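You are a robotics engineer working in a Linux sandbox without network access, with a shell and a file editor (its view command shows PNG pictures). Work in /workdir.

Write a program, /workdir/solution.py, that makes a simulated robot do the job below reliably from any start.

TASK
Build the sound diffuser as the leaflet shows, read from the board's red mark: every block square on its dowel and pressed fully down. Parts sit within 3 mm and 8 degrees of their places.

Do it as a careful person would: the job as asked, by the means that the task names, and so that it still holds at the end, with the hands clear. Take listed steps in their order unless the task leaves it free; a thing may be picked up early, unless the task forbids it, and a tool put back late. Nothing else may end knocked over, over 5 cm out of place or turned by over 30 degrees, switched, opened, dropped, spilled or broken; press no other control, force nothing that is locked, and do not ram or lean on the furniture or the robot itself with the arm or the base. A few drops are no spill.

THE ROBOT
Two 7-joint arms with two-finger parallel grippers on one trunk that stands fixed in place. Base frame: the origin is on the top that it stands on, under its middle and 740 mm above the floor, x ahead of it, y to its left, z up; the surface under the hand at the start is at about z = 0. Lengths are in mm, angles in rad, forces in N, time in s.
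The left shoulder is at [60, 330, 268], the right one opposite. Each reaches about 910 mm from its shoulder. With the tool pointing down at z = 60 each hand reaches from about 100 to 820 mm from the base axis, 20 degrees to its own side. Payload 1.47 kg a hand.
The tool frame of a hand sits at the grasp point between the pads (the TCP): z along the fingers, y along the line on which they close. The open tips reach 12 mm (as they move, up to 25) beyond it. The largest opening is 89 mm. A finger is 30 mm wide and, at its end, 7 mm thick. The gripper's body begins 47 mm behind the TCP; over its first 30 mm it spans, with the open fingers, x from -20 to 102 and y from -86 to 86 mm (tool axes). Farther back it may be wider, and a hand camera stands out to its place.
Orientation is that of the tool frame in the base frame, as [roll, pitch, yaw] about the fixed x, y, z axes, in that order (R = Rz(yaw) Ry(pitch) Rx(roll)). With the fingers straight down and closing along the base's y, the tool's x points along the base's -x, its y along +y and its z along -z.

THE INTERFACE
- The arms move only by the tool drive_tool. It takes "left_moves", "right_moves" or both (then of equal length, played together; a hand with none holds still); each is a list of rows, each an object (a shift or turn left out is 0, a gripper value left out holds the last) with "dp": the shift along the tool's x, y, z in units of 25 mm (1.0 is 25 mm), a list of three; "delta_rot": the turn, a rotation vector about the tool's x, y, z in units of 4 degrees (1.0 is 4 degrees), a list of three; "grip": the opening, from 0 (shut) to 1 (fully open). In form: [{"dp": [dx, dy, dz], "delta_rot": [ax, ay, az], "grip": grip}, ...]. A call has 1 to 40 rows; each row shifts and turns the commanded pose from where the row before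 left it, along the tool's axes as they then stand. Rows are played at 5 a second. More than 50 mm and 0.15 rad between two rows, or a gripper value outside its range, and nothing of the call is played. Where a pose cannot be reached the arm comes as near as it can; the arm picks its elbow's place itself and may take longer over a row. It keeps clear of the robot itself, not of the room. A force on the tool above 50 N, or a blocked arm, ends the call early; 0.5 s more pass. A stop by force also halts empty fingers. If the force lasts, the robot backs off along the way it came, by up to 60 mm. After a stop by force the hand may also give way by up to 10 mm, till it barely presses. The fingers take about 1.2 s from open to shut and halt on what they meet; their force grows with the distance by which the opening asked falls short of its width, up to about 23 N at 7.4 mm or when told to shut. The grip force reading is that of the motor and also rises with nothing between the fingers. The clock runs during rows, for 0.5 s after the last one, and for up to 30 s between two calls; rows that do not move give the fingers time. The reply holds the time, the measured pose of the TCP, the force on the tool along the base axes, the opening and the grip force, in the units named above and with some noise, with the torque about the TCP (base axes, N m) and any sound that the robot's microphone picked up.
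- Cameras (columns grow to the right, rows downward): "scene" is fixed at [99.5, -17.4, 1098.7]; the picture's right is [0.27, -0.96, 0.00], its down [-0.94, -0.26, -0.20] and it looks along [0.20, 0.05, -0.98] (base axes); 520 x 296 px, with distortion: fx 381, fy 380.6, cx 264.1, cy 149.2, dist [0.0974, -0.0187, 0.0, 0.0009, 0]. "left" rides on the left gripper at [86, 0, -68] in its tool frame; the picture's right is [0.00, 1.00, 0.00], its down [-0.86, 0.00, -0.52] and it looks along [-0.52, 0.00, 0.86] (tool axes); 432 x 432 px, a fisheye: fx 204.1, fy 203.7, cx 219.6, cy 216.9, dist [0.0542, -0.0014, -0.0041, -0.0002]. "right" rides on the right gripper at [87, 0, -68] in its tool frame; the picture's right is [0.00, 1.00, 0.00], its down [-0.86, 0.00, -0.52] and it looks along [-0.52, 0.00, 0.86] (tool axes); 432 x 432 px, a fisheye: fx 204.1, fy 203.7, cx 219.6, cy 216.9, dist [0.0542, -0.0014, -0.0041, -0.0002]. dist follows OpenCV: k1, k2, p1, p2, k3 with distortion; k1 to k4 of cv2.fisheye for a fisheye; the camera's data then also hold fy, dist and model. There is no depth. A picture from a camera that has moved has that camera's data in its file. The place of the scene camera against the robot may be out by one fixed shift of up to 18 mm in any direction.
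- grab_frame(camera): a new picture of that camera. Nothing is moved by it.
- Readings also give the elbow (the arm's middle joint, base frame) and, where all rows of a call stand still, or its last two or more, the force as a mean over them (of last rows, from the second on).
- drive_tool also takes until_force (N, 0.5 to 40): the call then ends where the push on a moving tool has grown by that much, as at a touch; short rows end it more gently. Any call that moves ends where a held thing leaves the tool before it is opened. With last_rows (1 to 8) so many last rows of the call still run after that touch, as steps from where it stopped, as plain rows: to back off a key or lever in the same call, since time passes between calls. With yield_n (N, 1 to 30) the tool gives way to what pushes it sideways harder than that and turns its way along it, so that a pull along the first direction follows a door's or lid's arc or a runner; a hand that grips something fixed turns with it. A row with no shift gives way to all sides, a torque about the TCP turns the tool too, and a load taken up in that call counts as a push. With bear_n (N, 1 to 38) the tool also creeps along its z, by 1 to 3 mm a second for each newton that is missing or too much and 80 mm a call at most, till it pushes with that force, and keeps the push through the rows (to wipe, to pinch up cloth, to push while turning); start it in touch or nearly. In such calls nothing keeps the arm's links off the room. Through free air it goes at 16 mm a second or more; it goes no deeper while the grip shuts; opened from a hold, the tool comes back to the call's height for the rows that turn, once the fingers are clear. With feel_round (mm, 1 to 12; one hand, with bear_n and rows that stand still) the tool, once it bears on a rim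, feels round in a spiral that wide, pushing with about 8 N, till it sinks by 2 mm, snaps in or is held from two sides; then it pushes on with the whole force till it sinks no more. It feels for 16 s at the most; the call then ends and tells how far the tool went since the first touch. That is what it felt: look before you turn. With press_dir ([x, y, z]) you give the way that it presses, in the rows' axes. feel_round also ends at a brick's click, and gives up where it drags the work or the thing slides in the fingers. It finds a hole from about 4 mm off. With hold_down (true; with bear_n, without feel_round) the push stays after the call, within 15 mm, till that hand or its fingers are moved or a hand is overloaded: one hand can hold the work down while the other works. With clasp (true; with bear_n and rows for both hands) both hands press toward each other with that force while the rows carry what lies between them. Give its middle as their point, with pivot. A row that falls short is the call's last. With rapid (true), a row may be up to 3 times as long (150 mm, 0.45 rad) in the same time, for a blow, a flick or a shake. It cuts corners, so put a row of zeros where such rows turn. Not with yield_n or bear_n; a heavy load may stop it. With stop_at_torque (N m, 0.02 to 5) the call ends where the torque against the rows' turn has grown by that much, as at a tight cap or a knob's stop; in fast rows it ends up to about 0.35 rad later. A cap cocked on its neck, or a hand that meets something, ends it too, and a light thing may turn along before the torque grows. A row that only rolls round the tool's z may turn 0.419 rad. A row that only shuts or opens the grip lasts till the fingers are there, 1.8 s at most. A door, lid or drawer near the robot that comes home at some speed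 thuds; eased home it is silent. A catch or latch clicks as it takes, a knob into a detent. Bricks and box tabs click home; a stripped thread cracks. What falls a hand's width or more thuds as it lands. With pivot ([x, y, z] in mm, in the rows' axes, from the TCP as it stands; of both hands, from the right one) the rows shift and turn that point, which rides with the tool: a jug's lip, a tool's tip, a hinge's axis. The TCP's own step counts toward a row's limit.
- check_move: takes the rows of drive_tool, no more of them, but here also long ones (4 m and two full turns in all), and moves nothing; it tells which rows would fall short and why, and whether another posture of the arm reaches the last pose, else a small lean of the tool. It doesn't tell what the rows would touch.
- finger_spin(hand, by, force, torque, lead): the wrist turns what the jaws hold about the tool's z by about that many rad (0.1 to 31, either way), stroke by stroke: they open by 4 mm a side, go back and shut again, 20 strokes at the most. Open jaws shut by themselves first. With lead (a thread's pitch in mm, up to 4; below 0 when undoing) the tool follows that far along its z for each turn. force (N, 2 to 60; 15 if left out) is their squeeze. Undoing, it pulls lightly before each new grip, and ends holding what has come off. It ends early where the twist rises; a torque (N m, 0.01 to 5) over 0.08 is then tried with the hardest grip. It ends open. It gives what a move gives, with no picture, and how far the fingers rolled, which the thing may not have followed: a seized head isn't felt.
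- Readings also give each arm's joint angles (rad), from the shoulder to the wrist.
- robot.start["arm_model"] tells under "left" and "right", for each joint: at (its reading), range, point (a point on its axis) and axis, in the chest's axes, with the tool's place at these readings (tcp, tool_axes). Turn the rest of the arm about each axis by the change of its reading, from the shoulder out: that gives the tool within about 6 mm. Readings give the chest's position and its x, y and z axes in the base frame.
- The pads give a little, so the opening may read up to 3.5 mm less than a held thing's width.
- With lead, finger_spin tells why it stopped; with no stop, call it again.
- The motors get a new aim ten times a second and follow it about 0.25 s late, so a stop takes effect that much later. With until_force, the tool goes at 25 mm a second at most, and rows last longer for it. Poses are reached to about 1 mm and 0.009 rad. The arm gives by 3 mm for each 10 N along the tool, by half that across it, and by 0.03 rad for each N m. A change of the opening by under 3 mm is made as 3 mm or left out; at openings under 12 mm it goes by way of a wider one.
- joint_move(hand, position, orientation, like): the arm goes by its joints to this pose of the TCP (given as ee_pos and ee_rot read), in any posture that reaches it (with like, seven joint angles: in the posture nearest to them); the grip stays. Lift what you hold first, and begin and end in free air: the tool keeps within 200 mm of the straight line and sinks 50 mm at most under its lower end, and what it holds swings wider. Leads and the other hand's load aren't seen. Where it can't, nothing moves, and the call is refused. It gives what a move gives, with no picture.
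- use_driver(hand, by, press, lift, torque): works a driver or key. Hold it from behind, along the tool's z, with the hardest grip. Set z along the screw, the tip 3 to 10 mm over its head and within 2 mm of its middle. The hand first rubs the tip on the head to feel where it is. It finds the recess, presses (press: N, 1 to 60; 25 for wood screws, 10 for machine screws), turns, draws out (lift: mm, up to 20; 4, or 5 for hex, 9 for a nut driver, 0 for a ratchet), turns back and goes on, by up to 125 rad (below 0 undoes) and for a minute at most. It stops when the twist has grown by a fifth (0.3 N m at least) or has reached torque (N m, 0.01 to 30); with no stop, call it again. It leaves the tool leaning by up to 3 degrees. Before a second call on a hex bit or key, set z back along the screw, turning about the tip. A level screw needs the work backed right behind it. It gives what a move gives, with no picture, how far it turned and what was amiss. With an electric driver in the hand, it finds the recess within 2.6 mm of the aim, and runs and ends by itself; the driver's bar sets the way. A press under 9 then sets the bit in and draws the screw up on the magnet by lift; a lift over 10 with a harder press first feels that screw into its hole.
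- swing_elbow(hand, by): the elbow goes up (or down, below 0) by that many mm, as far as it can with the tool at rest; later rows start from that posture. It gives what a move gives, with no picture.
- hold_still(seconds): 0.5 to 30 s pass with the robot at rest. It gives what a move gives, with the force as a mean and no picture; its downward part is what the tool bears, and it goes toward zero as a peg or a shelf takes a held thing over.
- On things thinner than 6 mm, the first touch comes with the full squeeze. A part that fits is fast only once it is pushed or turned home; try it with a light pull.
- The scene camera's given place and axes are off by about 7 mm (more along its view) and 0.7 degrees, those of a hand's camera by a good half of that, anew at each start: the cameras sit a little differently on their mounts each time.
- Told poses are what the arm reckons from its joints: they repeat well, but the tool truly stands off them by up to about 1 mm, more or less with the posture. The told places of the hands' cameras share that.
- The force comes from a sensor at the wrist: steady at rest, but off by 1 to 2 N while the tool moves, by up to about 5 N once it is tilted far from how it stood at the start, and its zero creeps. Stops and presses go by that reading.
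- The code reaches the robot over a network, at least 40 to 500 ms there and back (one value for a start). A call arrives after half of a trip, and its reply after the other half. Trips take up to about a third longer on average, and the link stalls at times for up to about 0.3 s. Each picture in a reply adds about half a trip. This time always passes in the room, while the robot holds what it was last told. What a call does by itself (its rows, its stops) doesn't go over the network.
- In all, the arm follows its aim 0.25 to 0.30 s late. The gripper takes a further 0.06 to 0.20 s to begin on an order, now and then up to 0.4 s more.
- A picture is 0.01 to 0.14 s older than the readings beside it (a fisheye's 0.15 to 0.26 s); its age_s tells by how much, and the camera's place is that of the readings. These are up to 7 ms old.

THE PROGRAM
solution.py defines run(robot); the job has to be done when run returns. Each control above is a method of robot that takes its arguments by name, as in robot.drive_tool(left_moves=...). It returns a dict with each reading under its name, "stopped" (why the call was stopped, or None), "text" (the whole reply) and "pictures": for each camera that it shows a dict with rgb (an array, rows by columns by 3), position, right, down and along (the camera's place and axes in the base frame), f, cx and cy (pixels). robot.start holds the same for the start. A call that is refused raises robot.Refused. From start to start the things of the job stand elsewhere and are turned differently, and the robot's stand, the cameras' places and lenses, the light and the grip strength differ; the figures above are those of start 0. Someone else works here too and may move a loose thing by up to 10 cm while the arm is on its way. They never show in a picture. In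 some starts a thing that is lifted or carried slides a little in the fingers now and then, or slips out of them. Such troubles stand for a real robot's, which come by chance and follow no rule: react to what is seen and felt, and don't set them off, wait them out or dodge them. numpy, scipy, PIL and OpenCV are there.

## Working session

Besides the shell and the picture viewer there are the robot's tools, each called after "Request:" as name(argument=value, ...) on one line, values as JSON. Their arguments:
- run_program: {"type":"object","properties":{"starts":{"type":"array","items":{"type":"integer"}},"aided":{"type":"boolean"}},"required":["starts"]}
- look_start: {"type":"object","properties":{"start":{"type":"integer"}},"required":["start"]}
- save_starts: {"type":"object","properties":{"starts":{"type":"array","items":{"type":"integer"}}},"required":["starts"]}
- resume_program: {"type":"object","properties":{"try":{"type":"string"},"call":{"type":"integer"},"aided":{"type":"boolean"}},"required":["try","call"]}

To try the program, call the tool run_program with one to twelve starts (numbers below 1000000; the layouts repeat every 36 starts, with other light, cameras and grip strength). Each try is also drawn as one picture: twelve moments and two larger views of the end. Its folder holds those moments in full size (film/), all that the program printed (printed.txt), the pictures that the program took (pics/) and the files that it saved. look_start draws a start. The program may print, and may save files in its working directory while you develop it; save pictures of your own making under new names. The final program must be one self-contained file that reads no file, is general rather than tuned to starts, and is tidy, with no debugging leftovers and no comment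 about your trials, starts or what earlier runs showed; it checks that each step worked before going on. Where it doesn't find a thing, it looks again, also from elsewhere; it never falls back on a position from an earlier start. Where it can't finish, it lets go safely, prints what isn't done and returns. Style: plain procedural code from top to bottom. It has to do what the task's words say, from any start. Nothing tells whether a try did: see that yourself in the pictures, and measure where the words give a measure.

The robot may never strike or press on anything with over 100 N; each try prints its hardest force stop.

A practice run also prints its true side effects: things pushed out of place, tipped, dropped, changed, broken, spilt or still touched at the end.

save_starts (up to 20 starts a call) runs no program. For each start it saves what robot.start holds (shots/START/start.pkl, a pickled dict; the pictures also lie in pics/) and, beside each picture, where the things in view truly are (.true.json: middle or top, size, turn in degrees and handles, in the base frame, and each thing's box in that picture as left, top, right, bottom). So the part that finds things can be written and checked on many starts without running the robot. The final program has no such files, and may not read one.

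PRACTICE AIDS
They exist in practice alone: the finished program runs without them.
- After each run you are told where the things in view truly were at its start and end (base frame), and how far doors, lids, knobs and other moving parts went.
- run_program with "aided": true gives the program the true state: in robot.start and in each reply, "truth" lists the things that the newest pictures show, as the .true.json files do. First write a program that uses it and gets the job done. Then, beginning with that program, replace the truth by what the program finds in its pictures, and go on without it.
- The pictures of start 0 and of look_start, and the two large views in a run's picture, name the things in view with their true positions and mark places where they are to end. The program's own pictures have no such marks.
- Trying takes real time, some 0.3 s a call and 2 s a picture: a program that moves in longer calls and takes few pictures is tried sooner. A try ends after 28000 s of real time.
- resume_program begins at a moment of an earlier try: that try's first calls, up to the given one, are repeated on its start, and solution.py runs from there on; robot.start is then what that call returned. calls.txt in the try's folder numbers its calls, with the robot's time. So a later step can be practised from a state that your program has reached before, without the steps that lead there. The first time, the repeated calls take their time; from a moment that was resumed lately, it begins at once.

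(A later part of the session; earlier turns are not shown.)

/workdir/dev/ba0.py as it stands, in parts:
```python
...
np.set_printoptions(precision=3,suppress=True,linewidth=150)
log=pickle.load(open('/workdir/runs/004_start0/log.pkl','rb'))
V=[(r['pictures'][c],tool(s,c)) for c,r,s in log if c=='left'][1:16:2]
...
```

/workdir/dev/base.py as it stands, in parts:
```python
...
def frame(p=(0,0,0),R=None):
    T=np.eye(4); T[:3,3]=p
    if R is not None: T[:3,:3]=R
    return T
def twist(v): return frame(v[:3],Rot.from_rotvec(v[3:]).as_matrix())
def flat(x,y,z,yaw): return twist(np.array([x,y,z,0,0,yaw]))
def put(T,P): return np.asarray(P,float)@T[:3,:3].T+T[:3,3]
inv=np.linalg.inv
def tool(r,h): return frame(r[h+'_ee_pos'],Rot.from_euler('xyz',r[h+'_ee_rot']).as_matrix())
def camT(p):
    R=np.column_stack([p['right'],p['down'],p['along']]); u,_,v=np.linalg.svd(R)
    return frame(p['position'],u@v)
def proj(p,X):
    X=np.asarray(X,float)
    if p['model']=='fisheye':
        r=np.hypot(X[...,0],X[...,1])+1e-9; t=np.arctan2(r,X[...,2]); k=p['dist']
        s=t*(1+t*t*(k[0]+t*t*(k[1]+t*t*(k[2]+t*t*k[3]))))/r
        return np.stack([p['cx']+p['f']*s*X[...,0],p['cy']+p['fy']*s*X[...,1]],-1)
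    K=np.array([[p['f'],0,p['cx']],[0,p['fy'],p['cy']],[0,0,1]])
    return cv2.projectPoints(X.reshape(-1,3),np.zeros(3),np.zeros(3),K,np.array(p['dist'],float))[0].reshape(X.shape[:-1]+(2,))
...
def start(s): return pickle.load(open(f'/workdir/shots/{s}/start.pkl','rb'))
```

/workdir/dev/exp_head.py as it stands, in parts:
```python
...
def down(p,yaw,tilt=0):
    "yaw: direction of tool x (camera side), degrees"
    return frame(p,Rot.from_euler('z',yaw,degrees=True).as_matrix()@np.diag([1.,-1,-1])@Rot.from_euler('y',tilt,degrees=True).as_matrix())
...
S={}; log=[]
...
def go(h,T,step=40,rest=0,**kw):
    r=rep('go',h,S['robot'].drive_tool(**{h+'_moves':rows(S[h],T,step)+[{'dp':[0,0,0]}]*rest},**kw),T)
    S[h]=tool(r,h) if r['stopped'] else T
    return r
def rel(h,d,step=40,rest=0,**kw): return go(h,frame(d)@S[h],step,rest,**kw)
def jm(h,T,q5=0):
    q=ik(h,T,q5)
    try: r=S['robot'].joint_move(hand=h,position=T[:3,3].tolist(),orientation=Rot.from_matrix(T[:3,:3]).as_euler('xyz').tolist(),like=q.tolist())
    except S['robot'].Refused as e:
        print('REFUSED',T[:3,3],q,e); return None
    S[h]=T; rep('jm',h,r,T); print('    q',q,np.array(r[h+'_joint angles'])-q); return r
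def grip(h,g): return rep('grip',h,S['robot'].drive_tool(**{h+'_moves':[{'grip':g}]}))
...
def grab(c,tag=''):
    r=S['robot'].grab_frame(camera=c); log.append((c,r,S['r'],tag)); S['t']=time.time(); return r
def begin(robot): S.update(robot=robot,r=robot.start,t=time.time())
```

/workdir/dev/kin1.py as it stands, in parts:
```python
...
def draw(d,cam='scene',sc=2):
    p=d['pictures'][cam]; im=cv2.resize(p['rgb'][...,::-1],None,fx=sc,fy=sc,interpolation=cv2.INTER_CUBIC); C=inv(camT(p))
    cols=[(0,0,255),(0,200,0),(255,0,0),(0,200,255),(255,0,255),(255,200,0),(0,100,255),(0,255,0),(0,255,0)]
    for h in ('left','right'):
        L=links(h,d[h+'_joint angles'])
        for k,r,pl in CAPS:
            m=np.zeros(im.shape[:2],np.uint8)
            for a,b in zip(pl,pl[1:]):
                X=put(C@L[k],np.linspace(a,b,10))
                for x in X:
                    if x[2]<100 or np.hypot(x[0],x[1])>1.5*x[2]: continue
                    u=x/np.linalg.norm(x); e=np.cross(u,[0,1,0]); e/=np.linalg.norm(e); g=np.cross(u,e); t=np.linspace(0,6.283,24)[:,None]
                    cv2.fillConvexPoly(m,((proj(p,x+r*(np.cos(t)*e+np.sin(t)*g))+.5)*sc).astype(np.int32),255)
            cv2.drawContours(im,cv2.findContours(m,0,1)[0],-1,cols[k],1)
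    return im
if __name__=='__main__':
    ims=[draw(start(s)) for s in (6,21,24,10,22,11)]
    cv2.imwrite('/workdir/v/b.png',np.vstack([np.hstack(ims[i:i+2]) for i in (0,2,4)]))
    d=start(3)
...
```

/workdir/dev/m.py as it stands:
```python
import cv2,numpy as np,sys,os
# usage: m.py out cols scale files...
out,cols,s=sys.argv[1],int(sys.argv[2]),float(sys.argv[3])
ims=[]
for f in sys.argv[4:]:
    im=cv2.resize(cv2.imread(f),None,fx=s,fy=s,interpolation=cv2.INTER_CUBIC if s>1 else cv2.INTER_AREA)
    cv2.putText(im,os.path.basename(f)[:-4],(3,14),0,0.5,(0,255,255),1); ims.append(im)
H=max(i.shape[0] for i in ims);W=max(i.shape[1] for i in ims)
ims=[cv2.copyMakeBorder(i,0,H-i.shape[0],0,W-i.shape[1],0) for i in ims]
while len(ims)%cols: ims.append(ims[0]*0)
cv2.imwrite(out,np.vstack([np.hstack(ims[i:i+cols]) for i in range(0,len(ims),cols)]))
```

```bash
cd /workdir; cat runs/006*/printed.txt | grep -v '^    q' | sed -n '11,52p' | cut -c1-420; cd runs/006*/pics;  python3 /workdir/dev/m.py /workdir/v/a.png 4 1.1 $(ls *.png | sed -n '4,6p;8p;10,12p;14,18p')
```

```text
jm right [329.5  -0.1 199.8] err [-0.5 -0.1 -0.2] [ 0.11 -0.09  0.3 ] F [0.0, 0.0, 0.3] [0.01, -0.01, -0.01] op 52.8 0.1 dt 2.7 real 1.5 None []
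jm right [330.2  -0.3 200.1] err [ 0.2 -0.3  0.1] [-0.23  0.09 -0.18] F [-0.1, -0.2, 0.0] [0.03, -0.02, 0.0] op 52.8 0.0 dt 4.5 real 2.7 None []
jm right [ 429.  -276.4  160.4] err [ 0.  -0.4  0.4] [-0.01 -0.02  0.09] F [-0.1, -0.1, 0.4] [0.01, -0.02, 0.0] op 52.8 0.1 dt 4.8 real 3.5 None []
go right [ 429.3 -276.2   84. ] err [ 0.3 -0.2  0. ] [-0.01 -0.02  0.09] F [-0.4, -0.2, 0.4] [0.02, -0.06, -0.01] op 52.8 0.1 dt 2.0 real 1.5 None []
grip right [ 428.9 -276.3   84. ]  F [-0.2, 0.0, 0.8] [0.03, 0.0, 0.0] op 37.1 22.6 dt 1.6 real 1.2 None []
go right [ 428.  -276.3  249.4] err [-1.  -0.3 -0.6] [-0.04  0.14  0.09] F [-0.2, -0.3, -0.7] [0.04, -0.04, -0.01] op 37.1 22.7 dt 1.8 real 2.2 None []
jm right [329.9 -80.3 249.6] err [-0.1 -0.3 -0.4] [0.01 0.22 0.16] F [0.0, -0.1, -0.5] [-0.04, 0.0, -0.01] op 36.8 23.0 dt 3.2 real 3.4 None []
jm left [380.1 329.7 300.1] err [ 0.1 -0.3  0.1] [-0.03  0.    0.  ] F [0.0, 0.1, -0.2] [-0.01, 0.0, 0.0] op 88.7 0.2 dt 4.2 real 3.8 None []
jm right [325.4   5.  250.1] err [0.38 0.05 0.1 ] [0.19 0.14 0.13] F [-0.2, -0.3, -0.3] [0.05, -0.04, 0.0] op 36.8 23.0 dt 4.9 real 5.5 None []
go right [325.4   5.4 124.5] err [0.38 0.45 0.5 ] [0.26 0.03 0.13] F [-0.1, -0.2, -0.2] [0.03, -0.02, 0.0] op 36.8 22.8 dt 1.4 real 1.2 None []
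OFF (0, 5)
go right [324.9  10.2 119.7] err [-0.12  0.25 -0.3 ] [0.19 0.14 0.13] F [-0.1, -0.3, -0.3] [0.03, -0.03, 0.0] op 36.8 23.2 dt 1.0 real 1.0 None []
go right [325.3  10.5 115.9] err [0.28 0.55 5.9 ] [0.19 0.14 0.13] F [-0.4, -0.3, 0.3] [-0.03, -0.02, 0.0] op 36.8 23.3 dt 2.0 real 1.8 stopped in row 7 (right hand): the force on the tool changed by as much as was asked; the commanded pose now lies on the row's line, as far along as the tool got ["stopped in row 7 (right hand): the force on the tool changed by as much as was asked; the commanded pose now lies on the
go right [324.8   9.8 120.4] err [-0.22 -0.15  0.4 ] [-0.32 -0.03  0.07] F [0.1, 0.0, -0.4] [0.02, -0.01, 0.0] op 36.8 22.6 dt 0.9 real 1.2 None []
OFF (0, 4)
go right [324.7   8.6 120. ] err [-0.32 -0.35  0.  ] [-0.32 -0.03  0.07] F [-0.3, -0.3, -0.9] [0.04, -0.06, 0.0] op 36.8 22.8 dt 0.8 real 0.9 None []
go right [324.7   8.6 116.1] err [-0.32 -0.35  6.1 ] [-0.43 -0.05  0.13] F [-0.3, -0.4, 0.4] [0.01, -0.02, -0.01] op 36.8 23.0 dt 2.1 real 1.7 stopped in row 8 (right hand): the force on the tool changed by as much as was asked; the commanded pose now lies on the row's line, as far along as the tool got ["stopped in row 8 (right hand): the force on the tool changed by as much as was asked; the commanded pose now lies
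go right [324.5   8.3 120. ] err [-0.52 -0.65  0.  ] [ 0.08  0.12 -0.39] F [-0.1, -0.1, -0.7] [0.02, -0.03, -0.01] op 36.8 23.0 dt 0.9 real 1.7 None []
OFF (0, 3)
go right [325.    7.6 119.8] err [-0.02 -0.35 -0.2 ] [ 0.08  0.12 -0.39] F [-0.2, -0.2, -0.6] [0.04, -0.04, -0.01] op 36.8 22.3 dt 0.8 real 0.8 None []
go right [325.2   7.9 116. ] err [ 0.18 -0.05  6.  ] [ 0.08  0.12 -0.39] F [-0.3, -0.1, 0.4] [-0.04, -0.01, -0.01] op 36.8 22.4 dt 2.0 real 2.0 stopped in row 7 (right hand): the force on the tool changed by as much as was asked; the commanded pose now lies on the row's line, as far along as the tool got ["stopped in row 7 (right hand): the force on the tool changed by as much as was asked; the commanded pose now lie
go right [324.7   7.9 120. ] err [-0.32 -0.05  0.  ] [ 0.25 -0.38  0.07] F [-0.2, -0.1, -0.5] [0.02, -0.04, -0.01] op 36.8 23.5 dt 0.9 real 0.8 None []
OFF (0, 2)
go right [325.4   6.8 120. ] err [ 0.38 -0.15  0.  ] [ 0.25 -0.38  0.07] F [-0.1, -0.2, -0.7] [0.03, -0.02, -0.01] op 36.8 22.4 dt 0.8 real 0.8 None []
go right [324.9   6.2 115. ] err [-0.12 -0.75  5.  ] [ 0.07 -0.34  0.13] F [-0.6, -1.2, -0.2] [-0.07, -0.09, -0.01] op 36.8 23.0 dt 2.1 real 2.7 stopped in row 8 (right hand): the force on the tool changed by as much as was asked; the commanded pose now lies on the row's line, as far along as the tool got ["stopped in row 8 (right hand): the force on the tool changed by as much as was asked; the commanded pose now li
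go right [324.6   7.4 120.4] err [-0.42  0.45  0.4 ] [0.01 0.23 0.02] F [-0.2, 0.2, -0.6] [-0.01, -0.05, -0.01] op 36.8 22.6 dt 1.0 real 0.9 None []
OFF (0, -5)
go right [325.3  -0.1 120. ] err [ 0.28 -0.05  0.  ] [0.01 0.23 0.02] F [-0.4, -0.3, -0.4] [0.04, -0.06, -0.01] op 36.8 22.6 dt 0.8 real 0.7 None []
go right [325.4   0.6 115.8] err [0.38 0.65 5.8 ] [-0.11  0.22  0.02] F [-0.5, -0.3, 0.6] [0.01, -0.05, 0.0] op 36.8 22.7 dt 2.2 real 1.8 stopped in row 8 (right hand): the force on the tool changed by as much as was asked; the commanded pose now lies on the row's line, as far along as the tool got ["stopped in row 8 (right hand): the force on the tool changed by as much as was asked; the commanded pose now lies on t
go right [324.4   0.4 119.9] err [-0.62  0.45 -0.1 ] [0.01 0.23 0.07] F [-0.1, -0.2, -0.5] [0.04, -0.02, 0.0] op 36.8 22.7 dt 0.8 real 2.0 None []
OFF (0, -4)
go right [324.5   0.5 119.9] err [-0.52 -0.45 -0.1 ] [0.01 0.23 0.02] F [-0.2, -0.1, -0.7] [0.02, -0.04, 0.0] op 36.8 22.9 dt 0.8 real 0.6 None []
go right [324.5   1.1 116. ] err [-0.52  0.15  6.  ] [-0.11  0.22  0.02] F [-0.6, -0.4, 0.4] [0.02, -0.04, -0.01] op 36.8 22.8 dt 2.1 real 1.7 stopped in row 8 (right hand): the force on the tool changed by as much as was asked; the commanded pose now lies on the row's line, as far along as the tool got ["stopped in row 8 (right hand): the force on the tool changed by as much as was asked; the commanded pose now lies
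go right [325.2   1.3 120.1] err [0.18 0.35 0.1 ] [ 0.06 -0.28  0.13] F [-0.4, 0.0, -0.4] [0.0, -0.07, -0.01] op 36.8 23.4 dt 0.9 real 0.7 None []
OFF (0, -3)
go right [325.3   1.3 120. ] err [ 0.28 -0.65  0.  ] [ 0.06 -0.28  0.02] F [-0.2, 0.2, -0.8] [-0.02, -0.05, -0.01] op 36.8 22.4 dt 0.8 real 0.7 None []
go right [325.2   2.3 116.1] err [0.18 0.35 6.1 ] [ 0.06 -0.28  0.02] F [-0.2, -0.2, 0.5] [0.02, -0.02, 0.0] op 36.8 22.5 dt 2.1 real 2.7 stopped in row 7 (right hand): the force on the tool changed by as much as was asked; the commanded pose now lies on the row's line, as far along as the tool got ["stopped in row 7 (right hand): the force on the tool changed by as much as was asked; the commanded pose now lies on t
go right [324.9   1.6 120.1] err [-0.12 -0.35  0.1 ] [ 0.4  -0.19 -0.04] F [-0.4, 0.0, -0.5] [-0.01, -0.07, -0.02] op 36.8 22.9 dt 0.8 real 0.9 None []
OFF (0, -2)
go right [324.6   2.7 120. ] err [-0.42 -0.25  0.  ] [ 0.4  -0.19 -0.04] F [-0.4, 0.0, -0.6] [0.0, -0.07, -0.01] op 36.8 23.0 dt 0.8 real 0.8 None []
go right [325.1   3.1 114.5] err [0.08 0.15 4.5 ] [ 0.63 -0.16  0.13] F [-0.3, 0.8, 0.2] [0.1, -0.03, -0.01] op 36.8 22.8 dt 2.3 real 2.1 stopped in row 8 (right hand): the force on the tool changed by as much as was asked; the commanded pose now lies on the row's line, as far along as the tool got ["stopped in row 8 (right hand): the force on the tool changed by as much as was asked; the commanded pose now lies on t
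go right [324.9   2.2 120.1] err [-0.12 -0.75  0.1 ] [-0.26 -0.03  0.02] F [-0.5, 0.0, -0.7] [0.01, -0.08, 0.0] op 36.8 22.6 dt 0.8 real 1.6 None []
```

View /workdir/v/a.png

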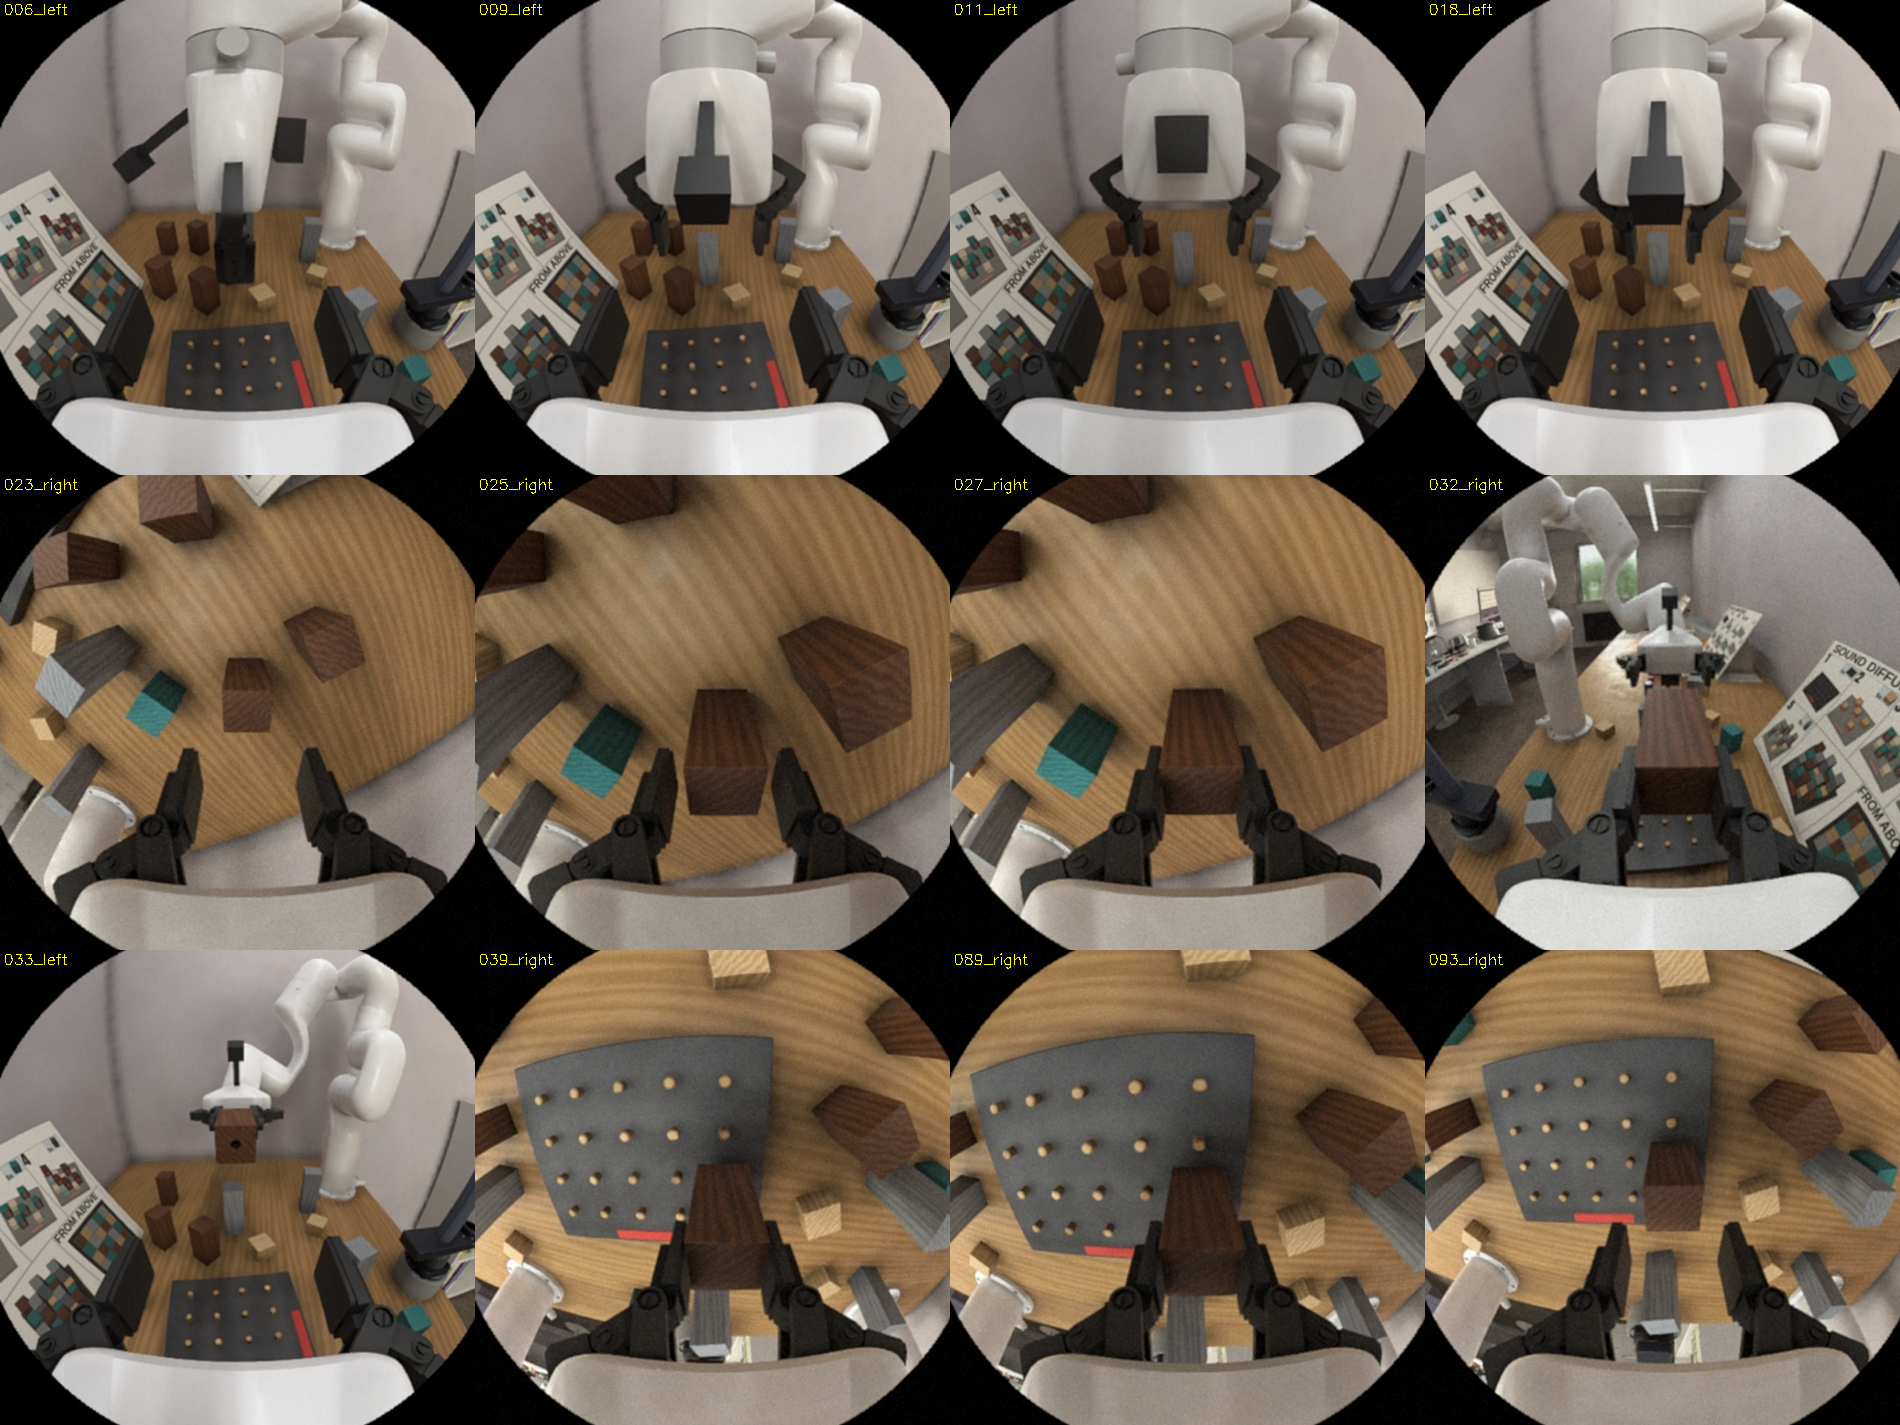

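```bash
cd /workdir/dev; cat > ba1.py <<'E'
from base import *
from scipy.ndimage import map_coordinates
np.set_printoptions(precision=2,suppress=True,linewidth=170)
log=pickle.load(open('/workdir/runs/004_start0/log.pkl','rb'))
V=[(r['pictures'][c],tool(s,c)) for c,r,s in log if c=='left'][1:16:2]
log=pickle.load(open('/workdir/runs/005_start0/log.pkl','rb'))
V+=[(r['pictures'][c],tool(s,c)) for c,r,s,t in log if t=='cal2']
def model(g,eye):
    W,H,zt,pitch,oy,rad,mw,my0,my1=g
    P=[];N=[]
    t=np.linspace(-.95,.95,30)
    for s in (-1,1):
        P+= [[s*W/2,u*H/2,zt if s*eye[0]<110 else 0] for u in t]; N+=[[s,0,0]]*30
        P+= [[u*W/2,s*H/2,zt if s*eye[1]<95 else 0] for u in t]; N+=[[0,s,0]]*30
    P+=[[u*mw/2,my0,zt] for u in t[::2]]+[[u*mw/2,my1,zt] for u in t[::2]]; N+=[[0,1,0]]*15+[[0,-1,0]]*15
    for s in (-1,1): P+=[[s*mw/2,(my0+my1)/2+u,zt] for u in (-3,0,3)]; N+=[[-s,0,0]]*3
    for i in range(5):
        for j in range(4):
            c=np.array([(i-2)*pitch,(j-1.5)*pitch+oy,32])
            a0=np.arctan2((j-1.5)*38+5-eye[1],(i-2)*38-eye[0])
            for a in a0+np.linspace(0,2*np.pi,10,endpoint=False):
                n=np.array([np.cos(a),np.sin(a),0]); P.append(c+rad*n); N.append(-n)
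    return np.array(P),np.array(N,float)
def find(p,C,P,N,R):
    uv=proj(p,put(C,P)); D=np.cross(N,[0,0,1]); t=proj(p,put(C,P+.1*D))-uv; n=t[:,::-1]*[1,-1]; n/=np.linalg.norm(n,axis=1)[:,None]
    n*=np.sign(((proj(p,put(C,P+.1*N))-uv)*n).sum(1))[:,None]
    s=np.arange(-R,R+.01,.1); im=cv2.GaussianBlur(p['rgb'][...,0].astype(float),(0,0),.6)
    f=lambda o: map_coordinates(im,(uv[:,None]+n[:,None]*(s+o)[:,None])[...,::-1].transpose(2,0,1),order=3)
    g=f(.5)-f(-.5); k=g.argmax(1); ok=(g.max(1)>8)&(k>0)&(k<len(s)-1)&(uv[:,1]<255)&(np.hypot(uv[:,0]-219,uv[:,1]-217)<225)&(P[:,2]>1)
    return uv+n*s[k][:,None],n,ok
g=np.array([220,190,20,38,5,4,72,-93,-81.])
B=flat(331,82,0,np.radians(-84))
Cs=[inv(camT(p))@B for p,T in V]
for k,(p,T) in enumerate(V):
    for R in (14,8,4,3,2):
        P,N=model(g,inv(Cs[k])[:3,3])
        if R>5: P,N=P[:120],N[:120]
        q,n,ok=find(p,Cs[k],P,N,R)
        x=least_squares(lambda x:np.r_[((proj(p,put(Cs[k]@twist(x),P))-q)*n).sum(1)[ok],x[3:]*100],np.zeros(6),loss='cauchy',f_scale=R/4,x_scale=[1,1,1,.01,.01,.01]).x
        Cs[k]=Cs[k]@twist(x)
for it in range(3):
    eyes=[inv(C)[:3,3] for C in Cs]
    M=[find(p,C,*model(g,e),1.5) for (p,T),C,e in zip(V,Cs,eyes)]
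    def res(x):
        return np.concatenate([((proj(p,put(C@twist(x[9+6*k:15+6*k]),model(x[:9],e)[0]))-q)*n).sum(1)[ok] for k,((p,T),C,e,(q,n,ok)) in enumerate(zip(V,Cs,eyes,M))]+[[100*(x[3]-38)]])
    s=least_squares(res,np.r_[g,np.zeros(6*len(V))],loss='soft_l1',f_scale=.3,x_scale='jac',max_nfev=8); x=s.x
    g=x[:9]; Cs=[C@twist(x[9+6*k:15+6*k]) for k,C in enumerate(Cs)]
    print(g,np.median(abs(s.fun)),len(s.fun))
pickle.dump((V,Cs),open('ba1.pkl','wb'))
NOM=frame([86,0,-68],Rot.from_euler('xyz',[-31.16,0,90],degrees=True).as_matrix())
for name,f in (('cam',lambda p,T:camT(p)),('tool',lambda p,T:T@NOM)):
    def res(x):
        o=[]
        for (p,T),C in zip(V,Cs):
            C=C.copy(); C[:3,3]*=1+x[12]
            E=inv(B@twist(x[6:12]))@f(p,T)@twist(x[:6])@C
            o.append(np.r_[E[:3,3],Rot.from_matrix(E[:3,:3]).as_rotvec()*57.3])
        return np.array(o)
    s=least_squares(lambda x:res(x).ravel(),np.zeros(13)); print(name,s.x*([1,1,1,57.3,57.3,57.3]*2+[100])); print(res(s.x))
E
python3 ba1.py
```

```text
[219.49 189.7   21.48  37.99   4.94   3.83  70.92 -91.75 -79.64] 0.15534531454344686 3592
[218.86 189.24  21.97  38.     4.99   3.83  70.71 -91.31 -79.22] 0.16720929654665434 3678
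[218.85 189.22  22.05  38.     5.01   3.83  70.7  -91.3  -79.2 ] 0.18724943126406807 3685
cam [-1.89  2.25  6.14  1.63  3.05 -2.62 -1.09  0.69 -2.74 -0.69 -0.02  3.54 -0.57]
[[ 1.41 -1.82  1.51 -0.43  0.94  0.27]
 [-0.44  0.2   0.06 -0.52  0.95  0.27]
 [ 0.59  0.01  0.49  1.02  1.51  0.3 ]
 [-0.37 -0.32  0.96  1.92  0.98  0.39]
 [-0.37 -0.3   0.97  1.94  1.01  0.38]
 [ 1.79  2.73 -7.48 -5.29 -4.99 -3.5 ]
 [-1.61  2.09 -0.47 -0.47  0.98  0.42]
 [-0.76  0.43  0.62 -0.96 -0.54  0.36]
 [ 0.64 -0.69  1.   -0.56  0.82  0.3 ]
 [-0.01 -0.08  0.87 -0.34 -1.67  0.27]
 [-0.75 -0.63  0.85  2.11 -1.27  0.25]
 [-0.11 -1.61  0.62  1.58  1.27  0.29]]
tool [-1.92  1.97  5.91  1.7   3.1  -2.74 -0.14  0.76 -2.49 -0.71  0.04  3.66 -0.67]
[[ 0.96 -1.92  1.44 -0.51  0.96  0.28]
 [-0.57  0.05  0.14 -0.6   0.96  0.27]
 [ 0.54 -0.1   0.77  1.08  1.57  0.3 ]
 [-0.07 -0.12  0.95  1.94  1.01  0.4 ]
 [-0.09 -0.2   0.95  1.96  1.04  0.39]
 [ 1.8   2.67 -7.62 -5.31 -4.95 -3.52]
 [-1.68  1.83 -0.48 -0.47  0.89  0.43]
 [-0.5   0.45  0.7  -0.97 -0.64  0.29]
 [ 0.83 -0.49  0.71 -0.59  0.81  0.27]
 [-0.08  0.19  0.87 -0.26 -1.75  0.28]
 [-1.01 -0.78  0.81  2.15 -1.22  0.31]
 [-0.13 -1.57  0.76  1.58  1.32  0.28]]
```

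```bash
cd /workdir/dev; sed -i "s/^def model(g,eye):/del V[5]\ndef model(g,eye):/" ba1.py; python3 ba1.py; cd ..; cat dev/exp_head.py - > solution.py <<'E'
def run(robot):
    begin(robot); h='right'; S[h]=tool(robot.start,h)
    a=np.radians(-84); B=frame([331,82,0],Rot.from_euler('z',a).as_matrix())
    p=(B@[76,-14,0,1])[:3]
    jm(h,down(p+[0,0,160],6)); grip(h,0)
    go(h,down(p+[0,0,130],6))
    for i in range(12):
        r=rel(h,[0,0,-2.5],2,2)
        if r[h+'_contact_force'][2]>35: break
    go(h,down(p+[0,0,160],6)); r=grab(h); print([t for t in r['truth'] if t['name']=='brown block' and t['centre'][2]>45])
    for q,z in (([-57,5],55),([0,-130],32)):
        q=(B@[*q,0,1])[:3]
        go(h,down(q+[0,0,160],6)); go(h,down(q+[0,0,z],6)); rel(h,[0,0,-15],1,until_force=4); rel(h,[0,0,-1.5],1,2);  go(h,down(q+[0,0,160],6))
    go(h,down(p+[0,0,160],6)); grip(h,.6); go(h,down(p+[0,0,105],6)); grip(h,0)
    for i in range(6): r=rel(h,[0,0,2],2,2)
    pickle.dump(log,open('log.pkl','wb'))
E
```

```text
[219.4  189.63  21.49  37.98   4.93   3.83  70.9  -91.71 -79.6 ] 0.1572929628628824 3533
[219.07 189.41  21.85  37.99   4.97   3.83  70.78 -91.4  -79.29] 0.1719502276018129 3618
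[219.   189.35  21.93  38.     4.99   3.83  70.75 -91.37 -79.26] 0.18875023968131033 3622
cam [  5.1  -17.44  28.15   0.13  -0.05   0.75  -1.07   0.22 -29.6    0.05  -0.19  -0.64  -0.73]
[[ 0.2   0.    0.22  0.17  0.02 -0.05]
 [-0.16 -0.18 -0.38  0.09  0.02 -0.05]
 [-0.06  0.46 -0.1  -0.03 -0.   -0.03]
 [-0.11  0.    0.27 -0.1  -0.01  0.06]
 [-0.1   0.02  0.27 -0.07  0.    0.06]
 [ 0.26  0.42 -0.17  0.15  0.06  0.11]
 [-0.05  0.3   0.16  0.01 -0.04  0.04]
 [-0.05 -0.25  0.09  0.16  0.04 -0.02]
 [ 0.13 -0.26 -0.03 -0.12  0.01 -0.03]
 [ 0.13 -0.11 -0.08 -0.11 -0.11 -0.06]
 [-0.19 -0.4  -0.26 -0.16  0.   -0.03]]
tool [  4.89 -10.79  16.41   0.2    0.07   0.51  -0.17   0.35 -15.94   0.04  -0.14  -0.38  -0.82]
[[-0.15 -0.12  0.13  0.09  0.04 -0.04]
 [-0.26 -0.34 -0.3   0.02  0.04 -0.05]
 [-0.03  0.28  0.17  0.04  0.05 -0.04]
 [ 0.05  0.32  0.23 -0.08  0.01  0.07]
 [ 0.04  0.24  0.24 -0.06  0.03  0.07]
 [ 0.15  0.17 -0.17  0.16 -0.02  0.12]
 [ 0.23  0.34  0.22 -0.   -0.12 -0.03]
 [ 0.16 -0.04 -0.22  0.13  0.05 -0.05]
 [ 0.02 -0.04 -0.04 -0.06 -0.05 -0.01]
 [-0.11 -0.36 -0.14 -0.09 -0.07  0.  ]
 [-0.09 -0.43 -0.14 -0.16  0.04 -0.04]]
```

Request:
resume_program(try="006_start0", call=75, aided=true)

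```text
start 0: the program ran to its end; ended at 155 s after 35 calls; force stops 0; side effects: df brown3 is still touched; picture: runs/007_start0/film.png
truly, at the start (base frame, mm): dowel board middle [331.0, 82.0, 16.0], turned -84.0 degrees; beige block middle [439.0, 353.0, 15.0], turned 44.0 degrees; beige block middle [494.0, 15.0, 15.0], turned 16.0 degrees; beige block middle [169.0, 303.0, 15.0], turned -36.0 degrees; beige block middle [288.0, -99.0, 15.0], turned -153.0 degrees; beige block middle [167.0, -156.0, 15.0], turned 56.0 degrees; teal block middle [89.0, 97.0, 28.0], turned 2.0 degrees; teal block middle [345.0, -238.0, 28.0], turned -167.0 degrees; teal block middle [299.0, 453.0, 28.0], turned 77.0 degrees; teal block middle [316.0, 380.0, 28.0], turned 79.0 degrees; teal block middle [469.0, 250.0, 28.0], turned -61.0 degrees; brown block middle [508.0, -273.0, 40.0], turned -7.0 degrees; brown block middle [389.0, -91.0, 40.0], turned 141.0 degrees; brown block middle [358.0, 254.0, 40.0], turned 16.0 degrees; brown block middle [429.0, -276.0, 40.0], turned 54.0 degrees; brown block middle [480.0, -124.0, 40.0], turned -123.0 degrees
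truly, at the end (base frame, mm): dowel board middle [331.0, 82.0, 16.0], turned -84.0 degrees; beige block middle [439.0, 353.0, 15.0], turned 44.0 degrees; beige block middle [494.0, 15.0, 15.0], turned 16.0 degrees; beige block middle [169.0, 303.0, 15.0], turned -36.0 degrees; beige block middle [288.0, -99.0, 15.0], turned -153.0 degrees; beige block middle [167.0, -156.0, 15.0], turned 56.0 degrees; teal block middle [89.0, 97.0, 28.0], turned 2.0 degrees; teal block middle [345.0, -238.0, 28.0], turned -167.0 degrees; teal block middle [299.0, 453.0, 28.0], turned 77.0 degrees; teal block middle [316.0, 380.0, 28.0], turned 79.0 degrees; teal block middle [469.0, 250.0, 28.0], turned -61.0 degrees; brown block middle [508.0, -273.0, 40.0], turned -7.0 degrees; brown block middle [389.0, -91.0, 40.0], turned 141.0 degrees; brown block middle [358.0, 254.0, 40.0], turned 16.0 degrees; brown block middle [326.0, 5.0, 73.0], turned 6.0 degrees; brown block middle [480.0, -124.0, 40.0], turned -123.0 degrees
-0.4, -0.4] [0.05, -0.03, -0.01] op 0.0 18.6 dt 1.2 real 2.2 None []
go right [201.1  68.6 159.9] err [-0.61  0.19 -0.1 ] [ 0.11 -0.16  0.02] F [-0.2, 0.2, -0.1] [-0.02, -0.02, 0.0] op 0.0 18.3 dt 1.5 real 0.9 None []
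go right [200.9  69.1  32.2] err [-0.81  0.69  0.2 ] [-0.08 -0.12  0.02] F [-0.1, -0.1, 0.2] [0.03, -0.03, 0.0] op 0.0 18.8 dt 1.4 real 0.9 None []
go right [200.8  69.   24.4] err [-0.91  0.59  7.4 ] [ 0.05 -0.11  0.02] F [-0.1, -0.3, 0.4] [0.0, -0.01, 0.0] op 0.0 18.9 dt 2.7 real 1.4 stopped in row 10 (right hand): the force on the tool changed by as much as was asked; the commanded pose now lies on the row's line, as far along as the tool got ["stopped in row 10 (right hand): the force on the tool changed by as much as was asked; the commanded pose now lies on the row's line, as far along as the tool got"]
go right [200.8  69.   24.4] err [0.  0.  1.5] [-0.01  0.11 -0.  ] F [-0.5, -0.8, 2.6] [-0.05, 0.01, 0.02] op 0.0 18.6 dt 1.4 real 0.8 None []
go right [201.7  68.1 160.3] err [-0.01 -0.31  0.3 ] [ 0.1  -0.1   0.02] F [0.1, -0.1, 0.0] [0.01, 0.0, 0.0] op 0.0 18.7 dt 1.4 real 1.8 None []
go right [325.5   4.7 159.8] err [ 0.48 -0.25 -0.2 ] [ 0.08  0.12 -0.04] F [-0.1, 0.1, 0.1] [-0.02, -0.02, -0.01] op 0.0 19.0 dt 1.4 real 0.9 None []
grip right [325.7   4.6 159.6]  F [0.1, 0.0, 0.0] [0.01, 0.0, -0.01] op 52.8 0.1 dt 1.7 real 0.8 None []
go right [325.4   4.9 104.9] err [ 0.38 -0.05 -0.1 ] [0.03 0.   0.07] F [0.1, 0.2, 0.3] [-0.02, 0.0, 0.0] op 52.8 0.0 dt 1.0 real 0.6 None []
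grip right [325.2   4.7 104.9]  F [-0.3, 0.2, 0.2] [-0.02, -0.04, 0.0] op 36.8 23.4 dt 1.4 real 0.9 None []
go right [325.2   4.9 106.5] err [ 0.18 -0.05 -0.5 ] [0.09 0.01 0.07] F [-0.1, 0.0, -0.5] [0.01, -0.03, -0.01] op 36.8 22.9 dt 1.2 real 1.0 None []
go right [325.3   4.9 108.6] err [ 0.28 -0.05 -0.4 ] [0.09 0.01 0.07] F [0.0, 0.1, -0.4] [0.0, -0.01, -0.01] op 36.8 22.7 dt 1.3 real 1.8 None []
go right [325.1   4.8 110.4] err [ 0.08 -0.15 -0.6 ] [0.09 0.01 0.07] F [0.2, 0.1, -0.8] [0.0, 0.01, 0.0] op 36.8 22.5 dt 1.2 real 0.9 None []
go right [325.    4.9 113. ] err [-0.02 -0.05  0.  ] [0.09 0.01 0.07] F [-0.1, 0.0, -0.5] [0.0, 0.0, 0.0] op 36.8 23.1 dt 1.2 real 0.9 None []
go right [325.1   4.7 114.7] err [ 0.08 -0.25 -0.3 ] [0.09 0.01 0.07] F [-0.2, 0.0, -0.5] [0.0, -0.03, 0.0] op 36.8 22.6 dt 1.4 real 1.0 None []
go right [325.1   4.7 116.6] err [ 0.08 -0.25 -0.4 ] [0.09 0.01 0.07] F [-0.1, -0.2, -0.6] [0.03, -0.03, 0.0] op 36.8 23.3 dt 1.2 real 0.8 None []
```

```bash
cd /workdir; ls runs; cat runs/007*/printed.txt | grep -v '^    q' | cut -c1-230 | head -22
```

```text
003_start0
004_start0
005_start0
006_start0
007_start0
jm right [325.1   5.2 159.8] err [ 0.08  0.25 -0.2 ] [-0.22  0.15  0.02] F [-0.2, 0.1, -0.2] [-0.01, -0.04, -0.01] op 49.3 0.0 dt 0.9 real 0.5 None []
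grip right [324.8   4.9 159.6]  F [0.0, -0.1, 0.0] [0.01, -0.01, -0.01] op 0.0 18.5 dt 1.4 real 0.7 None []
go right [324.9   4.9 129.9] err [-0.12 -0.05 -0.1 ] [-0.2  -0.02  0.02] F [-0.1, 0.0, -0.1] [0.0, -0.03, 0.0] op 0.0 18.3 dt 0.8 real 0.5 None []
go right [325.1   5.  127.8] err [0.08 0.05 0.3 ] [-0.19 -0.14  0.02] F [-0.2, 0.1, 0.1] [-0.02, -0.04, 0.0] op 0.0 18.2 dt 1.4 real 0.7 None []
go right [325.    5.3 125.4] err [-0.02  0.35  0.4 ] [-0.08 -0.12  0.02] F [-0.3, 0.0, 0.2] [-0.01, -0.04, 0.01] op 0.0 18.6 dt 1.5 real 1.9 None []
go right [325.3   5.6 125.2] err [0.28 0.65 2.7 ] [ 0.05 -0.11  0.02] F [-1.7, 0.1, 3.8] [0.02, 0.04, 0.01] op 0.0 17.1 dt 1.4 real 1.0 None []
go right [325.3   5.5 125.1] err [0.28 0.55 5.1 ] [ 0.05 -0.11  0.02] F [-1.6, -1.4, 9.0] [-0.05, 0.15, 0.03] op 0.0 16.8 dt 1.4 real 1.1 None []
go right [325.4   5.6 125.1] err [0.38 0.65 7.6 ] [0.2  0.02 0.13] F [-3.1, -3.5, 13.8] [-0.08, 0.17, 0.03] op 0.0 17.1 dt 1.4 real 1.1 None []
go right [325.4   6.1 125.1] err [ 0.38  1.15 10.1 ] [0.2  0.02 0.13] F [-4.4, -4.5, 17.5] [-0.16, 0.22, 0.03] op 0.0 16.8 dt 1.4 real 1.0 None []
go right [325.6   7.  125.2] err [ 0.58  2.05 12.7 ] [0.09 0.01 0.13] F [-6.2, -6.7, 23.9] [-0.25, 0.29, 0.05] op 0.0 16.5 dt 1.5 real 2.6 None []
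go right [325.8   6.9 125.2] err [ 0.78  1.95 15.2 ] [0.2  0.02 0.13] F [-7.7, -7.5, 27.6] [-0.28, 0.34, 0.04] op 0.0 17.2 dt 1.4 real 1.1 None []
go right [325.9   6.9 125.2] err [ 0.88  1.95 17.7 ] [0.19 0.14 0.13] F [-10.2, -10.1, 33.9] [-0.33, 0.4, 0.02] op 0.0 16.8 dt 1.4 real 1.1 None []
go right [325.9   7.1 125.2] err [ 0.88  2.15 20.2 ] [0.19 0.14 0.13] F [-11.6, -11.9, 38.1] [-0.34, 0.42, 0.02] op 0.0 17.1 dt 1.5 real 1.1 None []
go right [324.9   4.8 160.7] err [-0.12 -0.15  0.7 ] [ 0.1  -0.1   0.02] F [-0.1, 0.0, 0.1] [0.0, -0.04, -0.01] op 0.0 18.9 dt 1.0 real 0.8 None []
[{'name': 'brown block', 'centre': [325.0, 5.0, 61.0], 'size': [37.0, 37.0, 80.0], 'yaw': 6.0, 'tilt': 0, 'foot_top_z': [21.0, 101.0]}]
go right [330.1 139.4 161.2] err [0.09 0.19 1.2 ] [-0.15 -0.02  0.02] F [0.0, 0.2, -0.3] [-0.01, -0.02, 0.0] op 0.0 18.5 dt 1.6 real 1.0 None []
go right [329.7 139.5  55.7] err [-0.31  0.29  0.7 ] [-0.15 -0.02  0.13] F [0.1, -0.1, 0.2] [0.03, 0.0, 0.0] op 0.0 18.7 dt 1.2 real 0.8 None []
go right [330.4 138.8  45. ] err [ 0.39 -0.41  5.  ] [-0.03 -0.    0.02] F [-0.1, -0.3, 0.9] [0.0, 0.0, 0.0] op 0.0 18.3 dt 3.4 real 2.1 stopped in row 14 (right hand): the force on the tool changed by as much as was asked; the co
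go right [329.9 138.8  45. ] err [-0.5  0.   1.5] [ 0.01 -0.11  0.11] F [0.9, -0.1, 2.9] [-0.02, 0.02, 0.01] op 0.0 16.9 dt 1.5 real 1.2 None []
go right [329.  138.3 160. ] err [-1.01 -0.91  0.  ] [-0.02 -0.12  0.13] F [-0.2, -0.4, -0.4] [0.05, -0.03, -0.01] op 0.0 18.6 dt 1.2 real 2.2 None []
go right [201.1  68.6 159.9] err [-0.61  0.19 -0.1 ] [ 0.11 -0.16  0.02] F [-0.2, 0.2, -0.1] [-0.02, -0.02, 0.0] op 0.0 18.3 dt 1.5 real 0.9 None []
go right [200.9  69.1  32.2] err [-0.81  0.69  0.2 ] [-0.08 -0.12  0.02] F [-0.1, -0.1, 0.2] [0.03, -0.03, 0.0] op 0.0 18.8 dt 1.4 real 0.9 None []
```

```bash
cd /workdir/dev; cat > ba2.py <<'E'
exec(open('ba1.py').read().split("g=np.array")[0])
V,Cs=pickle.load(open('ba1.pkl','rb'))
g=np.array([219.4,189.6,21.4,38,5,3.83,70.9,-91.7,-79.6])
eyes=[inv(C)[:3,3] for C in Cs]
M=[find(p,C,*model(g,e),1.5) for (p,T),C,e in zip(V,Cs,eyes)]
NOM=frame([86,0,-68],Rot.from_euler('xyz',[-31.16,0,90],degrees=True).as_matrix())
far=np.r_[np.ones(156),np.tile([1,1,1,1,0,0,0,1,1,1],20)]>0
for name,free in (('fixed',0),('intr',1)):
  def res(x,full=False):
    o=[]
    for k,((p,T),e,(q,n,ok)) in enumerate(zip(V,eyes,M)):
        p=dict(p); p['f']=p['f']+x[18]; p['fy']=p['fy']+x[19]; p['cx']+=x[20]; p['cy']+=x[21]; p['dist']=p['dist']+[x[22],0,0,0]
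        C=inv(T@twist(x[23+6*k:29+6*k])@NOM@twist(x[9:15]))@flat(x[15],x[16],0,x[17])
        o.append(((proj(p,put(C,model(x[:9],e)[0]))-q)*n).sum(1)[ok&far])
    if full: return np.concatenate(o)
    return np.concatenate(o+[x[18:23]*(0.01 if free else 1000),x[23:]*np.tile([.7,.7,.7,200,200,200],len(V))])
  x=np.r_[g,np.zeros(6),331,82,np.radians(-84),np.zeros(5+6*len(V))]
  x=least_squares(res,x,x_scale='jac',max_nfev=6).x
  s=least_squares(res,x,loss='soft_l1',f_scale=.3,x_scale='jac',max_nfev=8); x=s.x
  print(name,x[:9],'mount',x[9:15]*[1,1,1,57.3,57.3,57.3],'B',x[15:18]*[1,1,57.3],'intr',x[18:22],x[22],'res',np.median(abs(res(x,True))),s.cost)
  print((x[23:].reshape(-1,6)*[1,1,1,57.3,57.3,57.3]).std(0))
  print((NOM@twist(x[9:15]))[:3,3])
E
python3 ba2.py
```

```text
fixed [217.66 188.18  21.76  37.76   4.97   3.74  70.26 -90.78 -78.74] mount [ 4.91 -2.53  2.57  0.18  0.08  0.59] B [331.28  82.5  -84.44] intr [ 0. -0. -0. -0.] -0.002287640992107027 res 0.15451097002535427 74.07778879241518
[0.22 0.25 0.2  0.09 0.1  0.05]
[ 86.83   4.91 -64.49]
intr [219.1  189.37  22.04  38.03   5.01   3.75  70.62 -91.33 -79.21] mount [ 4.78 -3.23  2.94  0.92  0.02  0.53] B [331.29  82.51 -84.39] intr [-1.37 -1.57 -0.45 -3.62] -0.002563753211455368 res 0.15021562417667236 70.89356283013058
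[0.24 0.23 0.21 0.1  0.1  0.05]
[ 87.24   4.78 -63.81]
```

```bash
cd /workdir/dev; cat > meas.py <<'E'
from base import *
log=pickle.load(open('/workdir/runs/006_start0/log.pkl','rb'))
NOM=frame([86,0,-68],Rot.from_euler('xyz',[-31.16,0,90],degrees=True).as_matrix())@twist(np.array([4.91,-2.53,2.57,.0031,.0014,.0103]))
V=[(r['pictures'][c],tool(s,c)@NOM,tool(s,'right')) for c,r,s,t in log if t=='shape']
def plane(p,C,O,U,W,ur,wr,sc,step):
    u,w=np.meshgrid(np.arange(*ur,1/sc),np.arange(*wr,1/sc))
    X=np.array(O)+u[...,None]*U+w[...,None]*W
    im=cv2.remap(p['rgb'],proj(p,put(inv(C),X)).astype(np.float32),None,cv2.INTER_CUBIC)[...,::-1]
    im=(255*(im/255.)**.6).astype(np.uint8).copy(); o=im.copy()
    for a in range(-2000,2000,step):
        if ur[0]<=a<ur[1]: x=int((a-ur[0])*sc); cv2.line(o,(x,0),(x,5000),(0,255,0),1); cv2.putText(im,str(a),(x,12),0,.4,(0,0,255))
        if wr[0]<=a<wr[1]: y=int((a-wr[0])*sc); cv2.line(o,(0,y),(5000,y),(0,255,0),1); cv2.putText(im,str(a),(0,y),0,.4,(0,0,255))
    return cv2.addWeighted(im,.8,o,.2,0)
if __name__=='__main__':
  ims=[]
  for k,ax in ((3,0),(1,1),(5,1)):
    p,C,T=V[k]; ims.append(plane(p,C,T[:3,3],T[:3,ax],T[:3,2],(-100,120),(-200,40),3,20))
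  cv2.imwrite('/workdir/v/a.png',np.hstack(ims))
  ims=[]
  for s in (6,8,33):
    p=start(s)['pictures']['scene']; ims.append(plane(p,camT(p),(0,0,0),np.array([1,0,0]),np.array([0,0,-1]),(-350,150),(-1100,30),.8,100))
  p=start(23)['pictures']['scene']; ims.append(plane(p,camT(p),(0,150,0),np.array([1,0,0]),np.array([0,0,-1]),(450,950),(-1100,30),.8,100))
  p,C,T=V[0]; ims.append(plane(p,C,(0,0,0),np.array([1,0,0]),np.array([0,0,-1]),(-150,150),(-1100,30),.8,100))
  cv2.imwrite('/workdir/v/b.png',np.hstack(ims))
E
python3 meas.py
```

```text
(no output)
```

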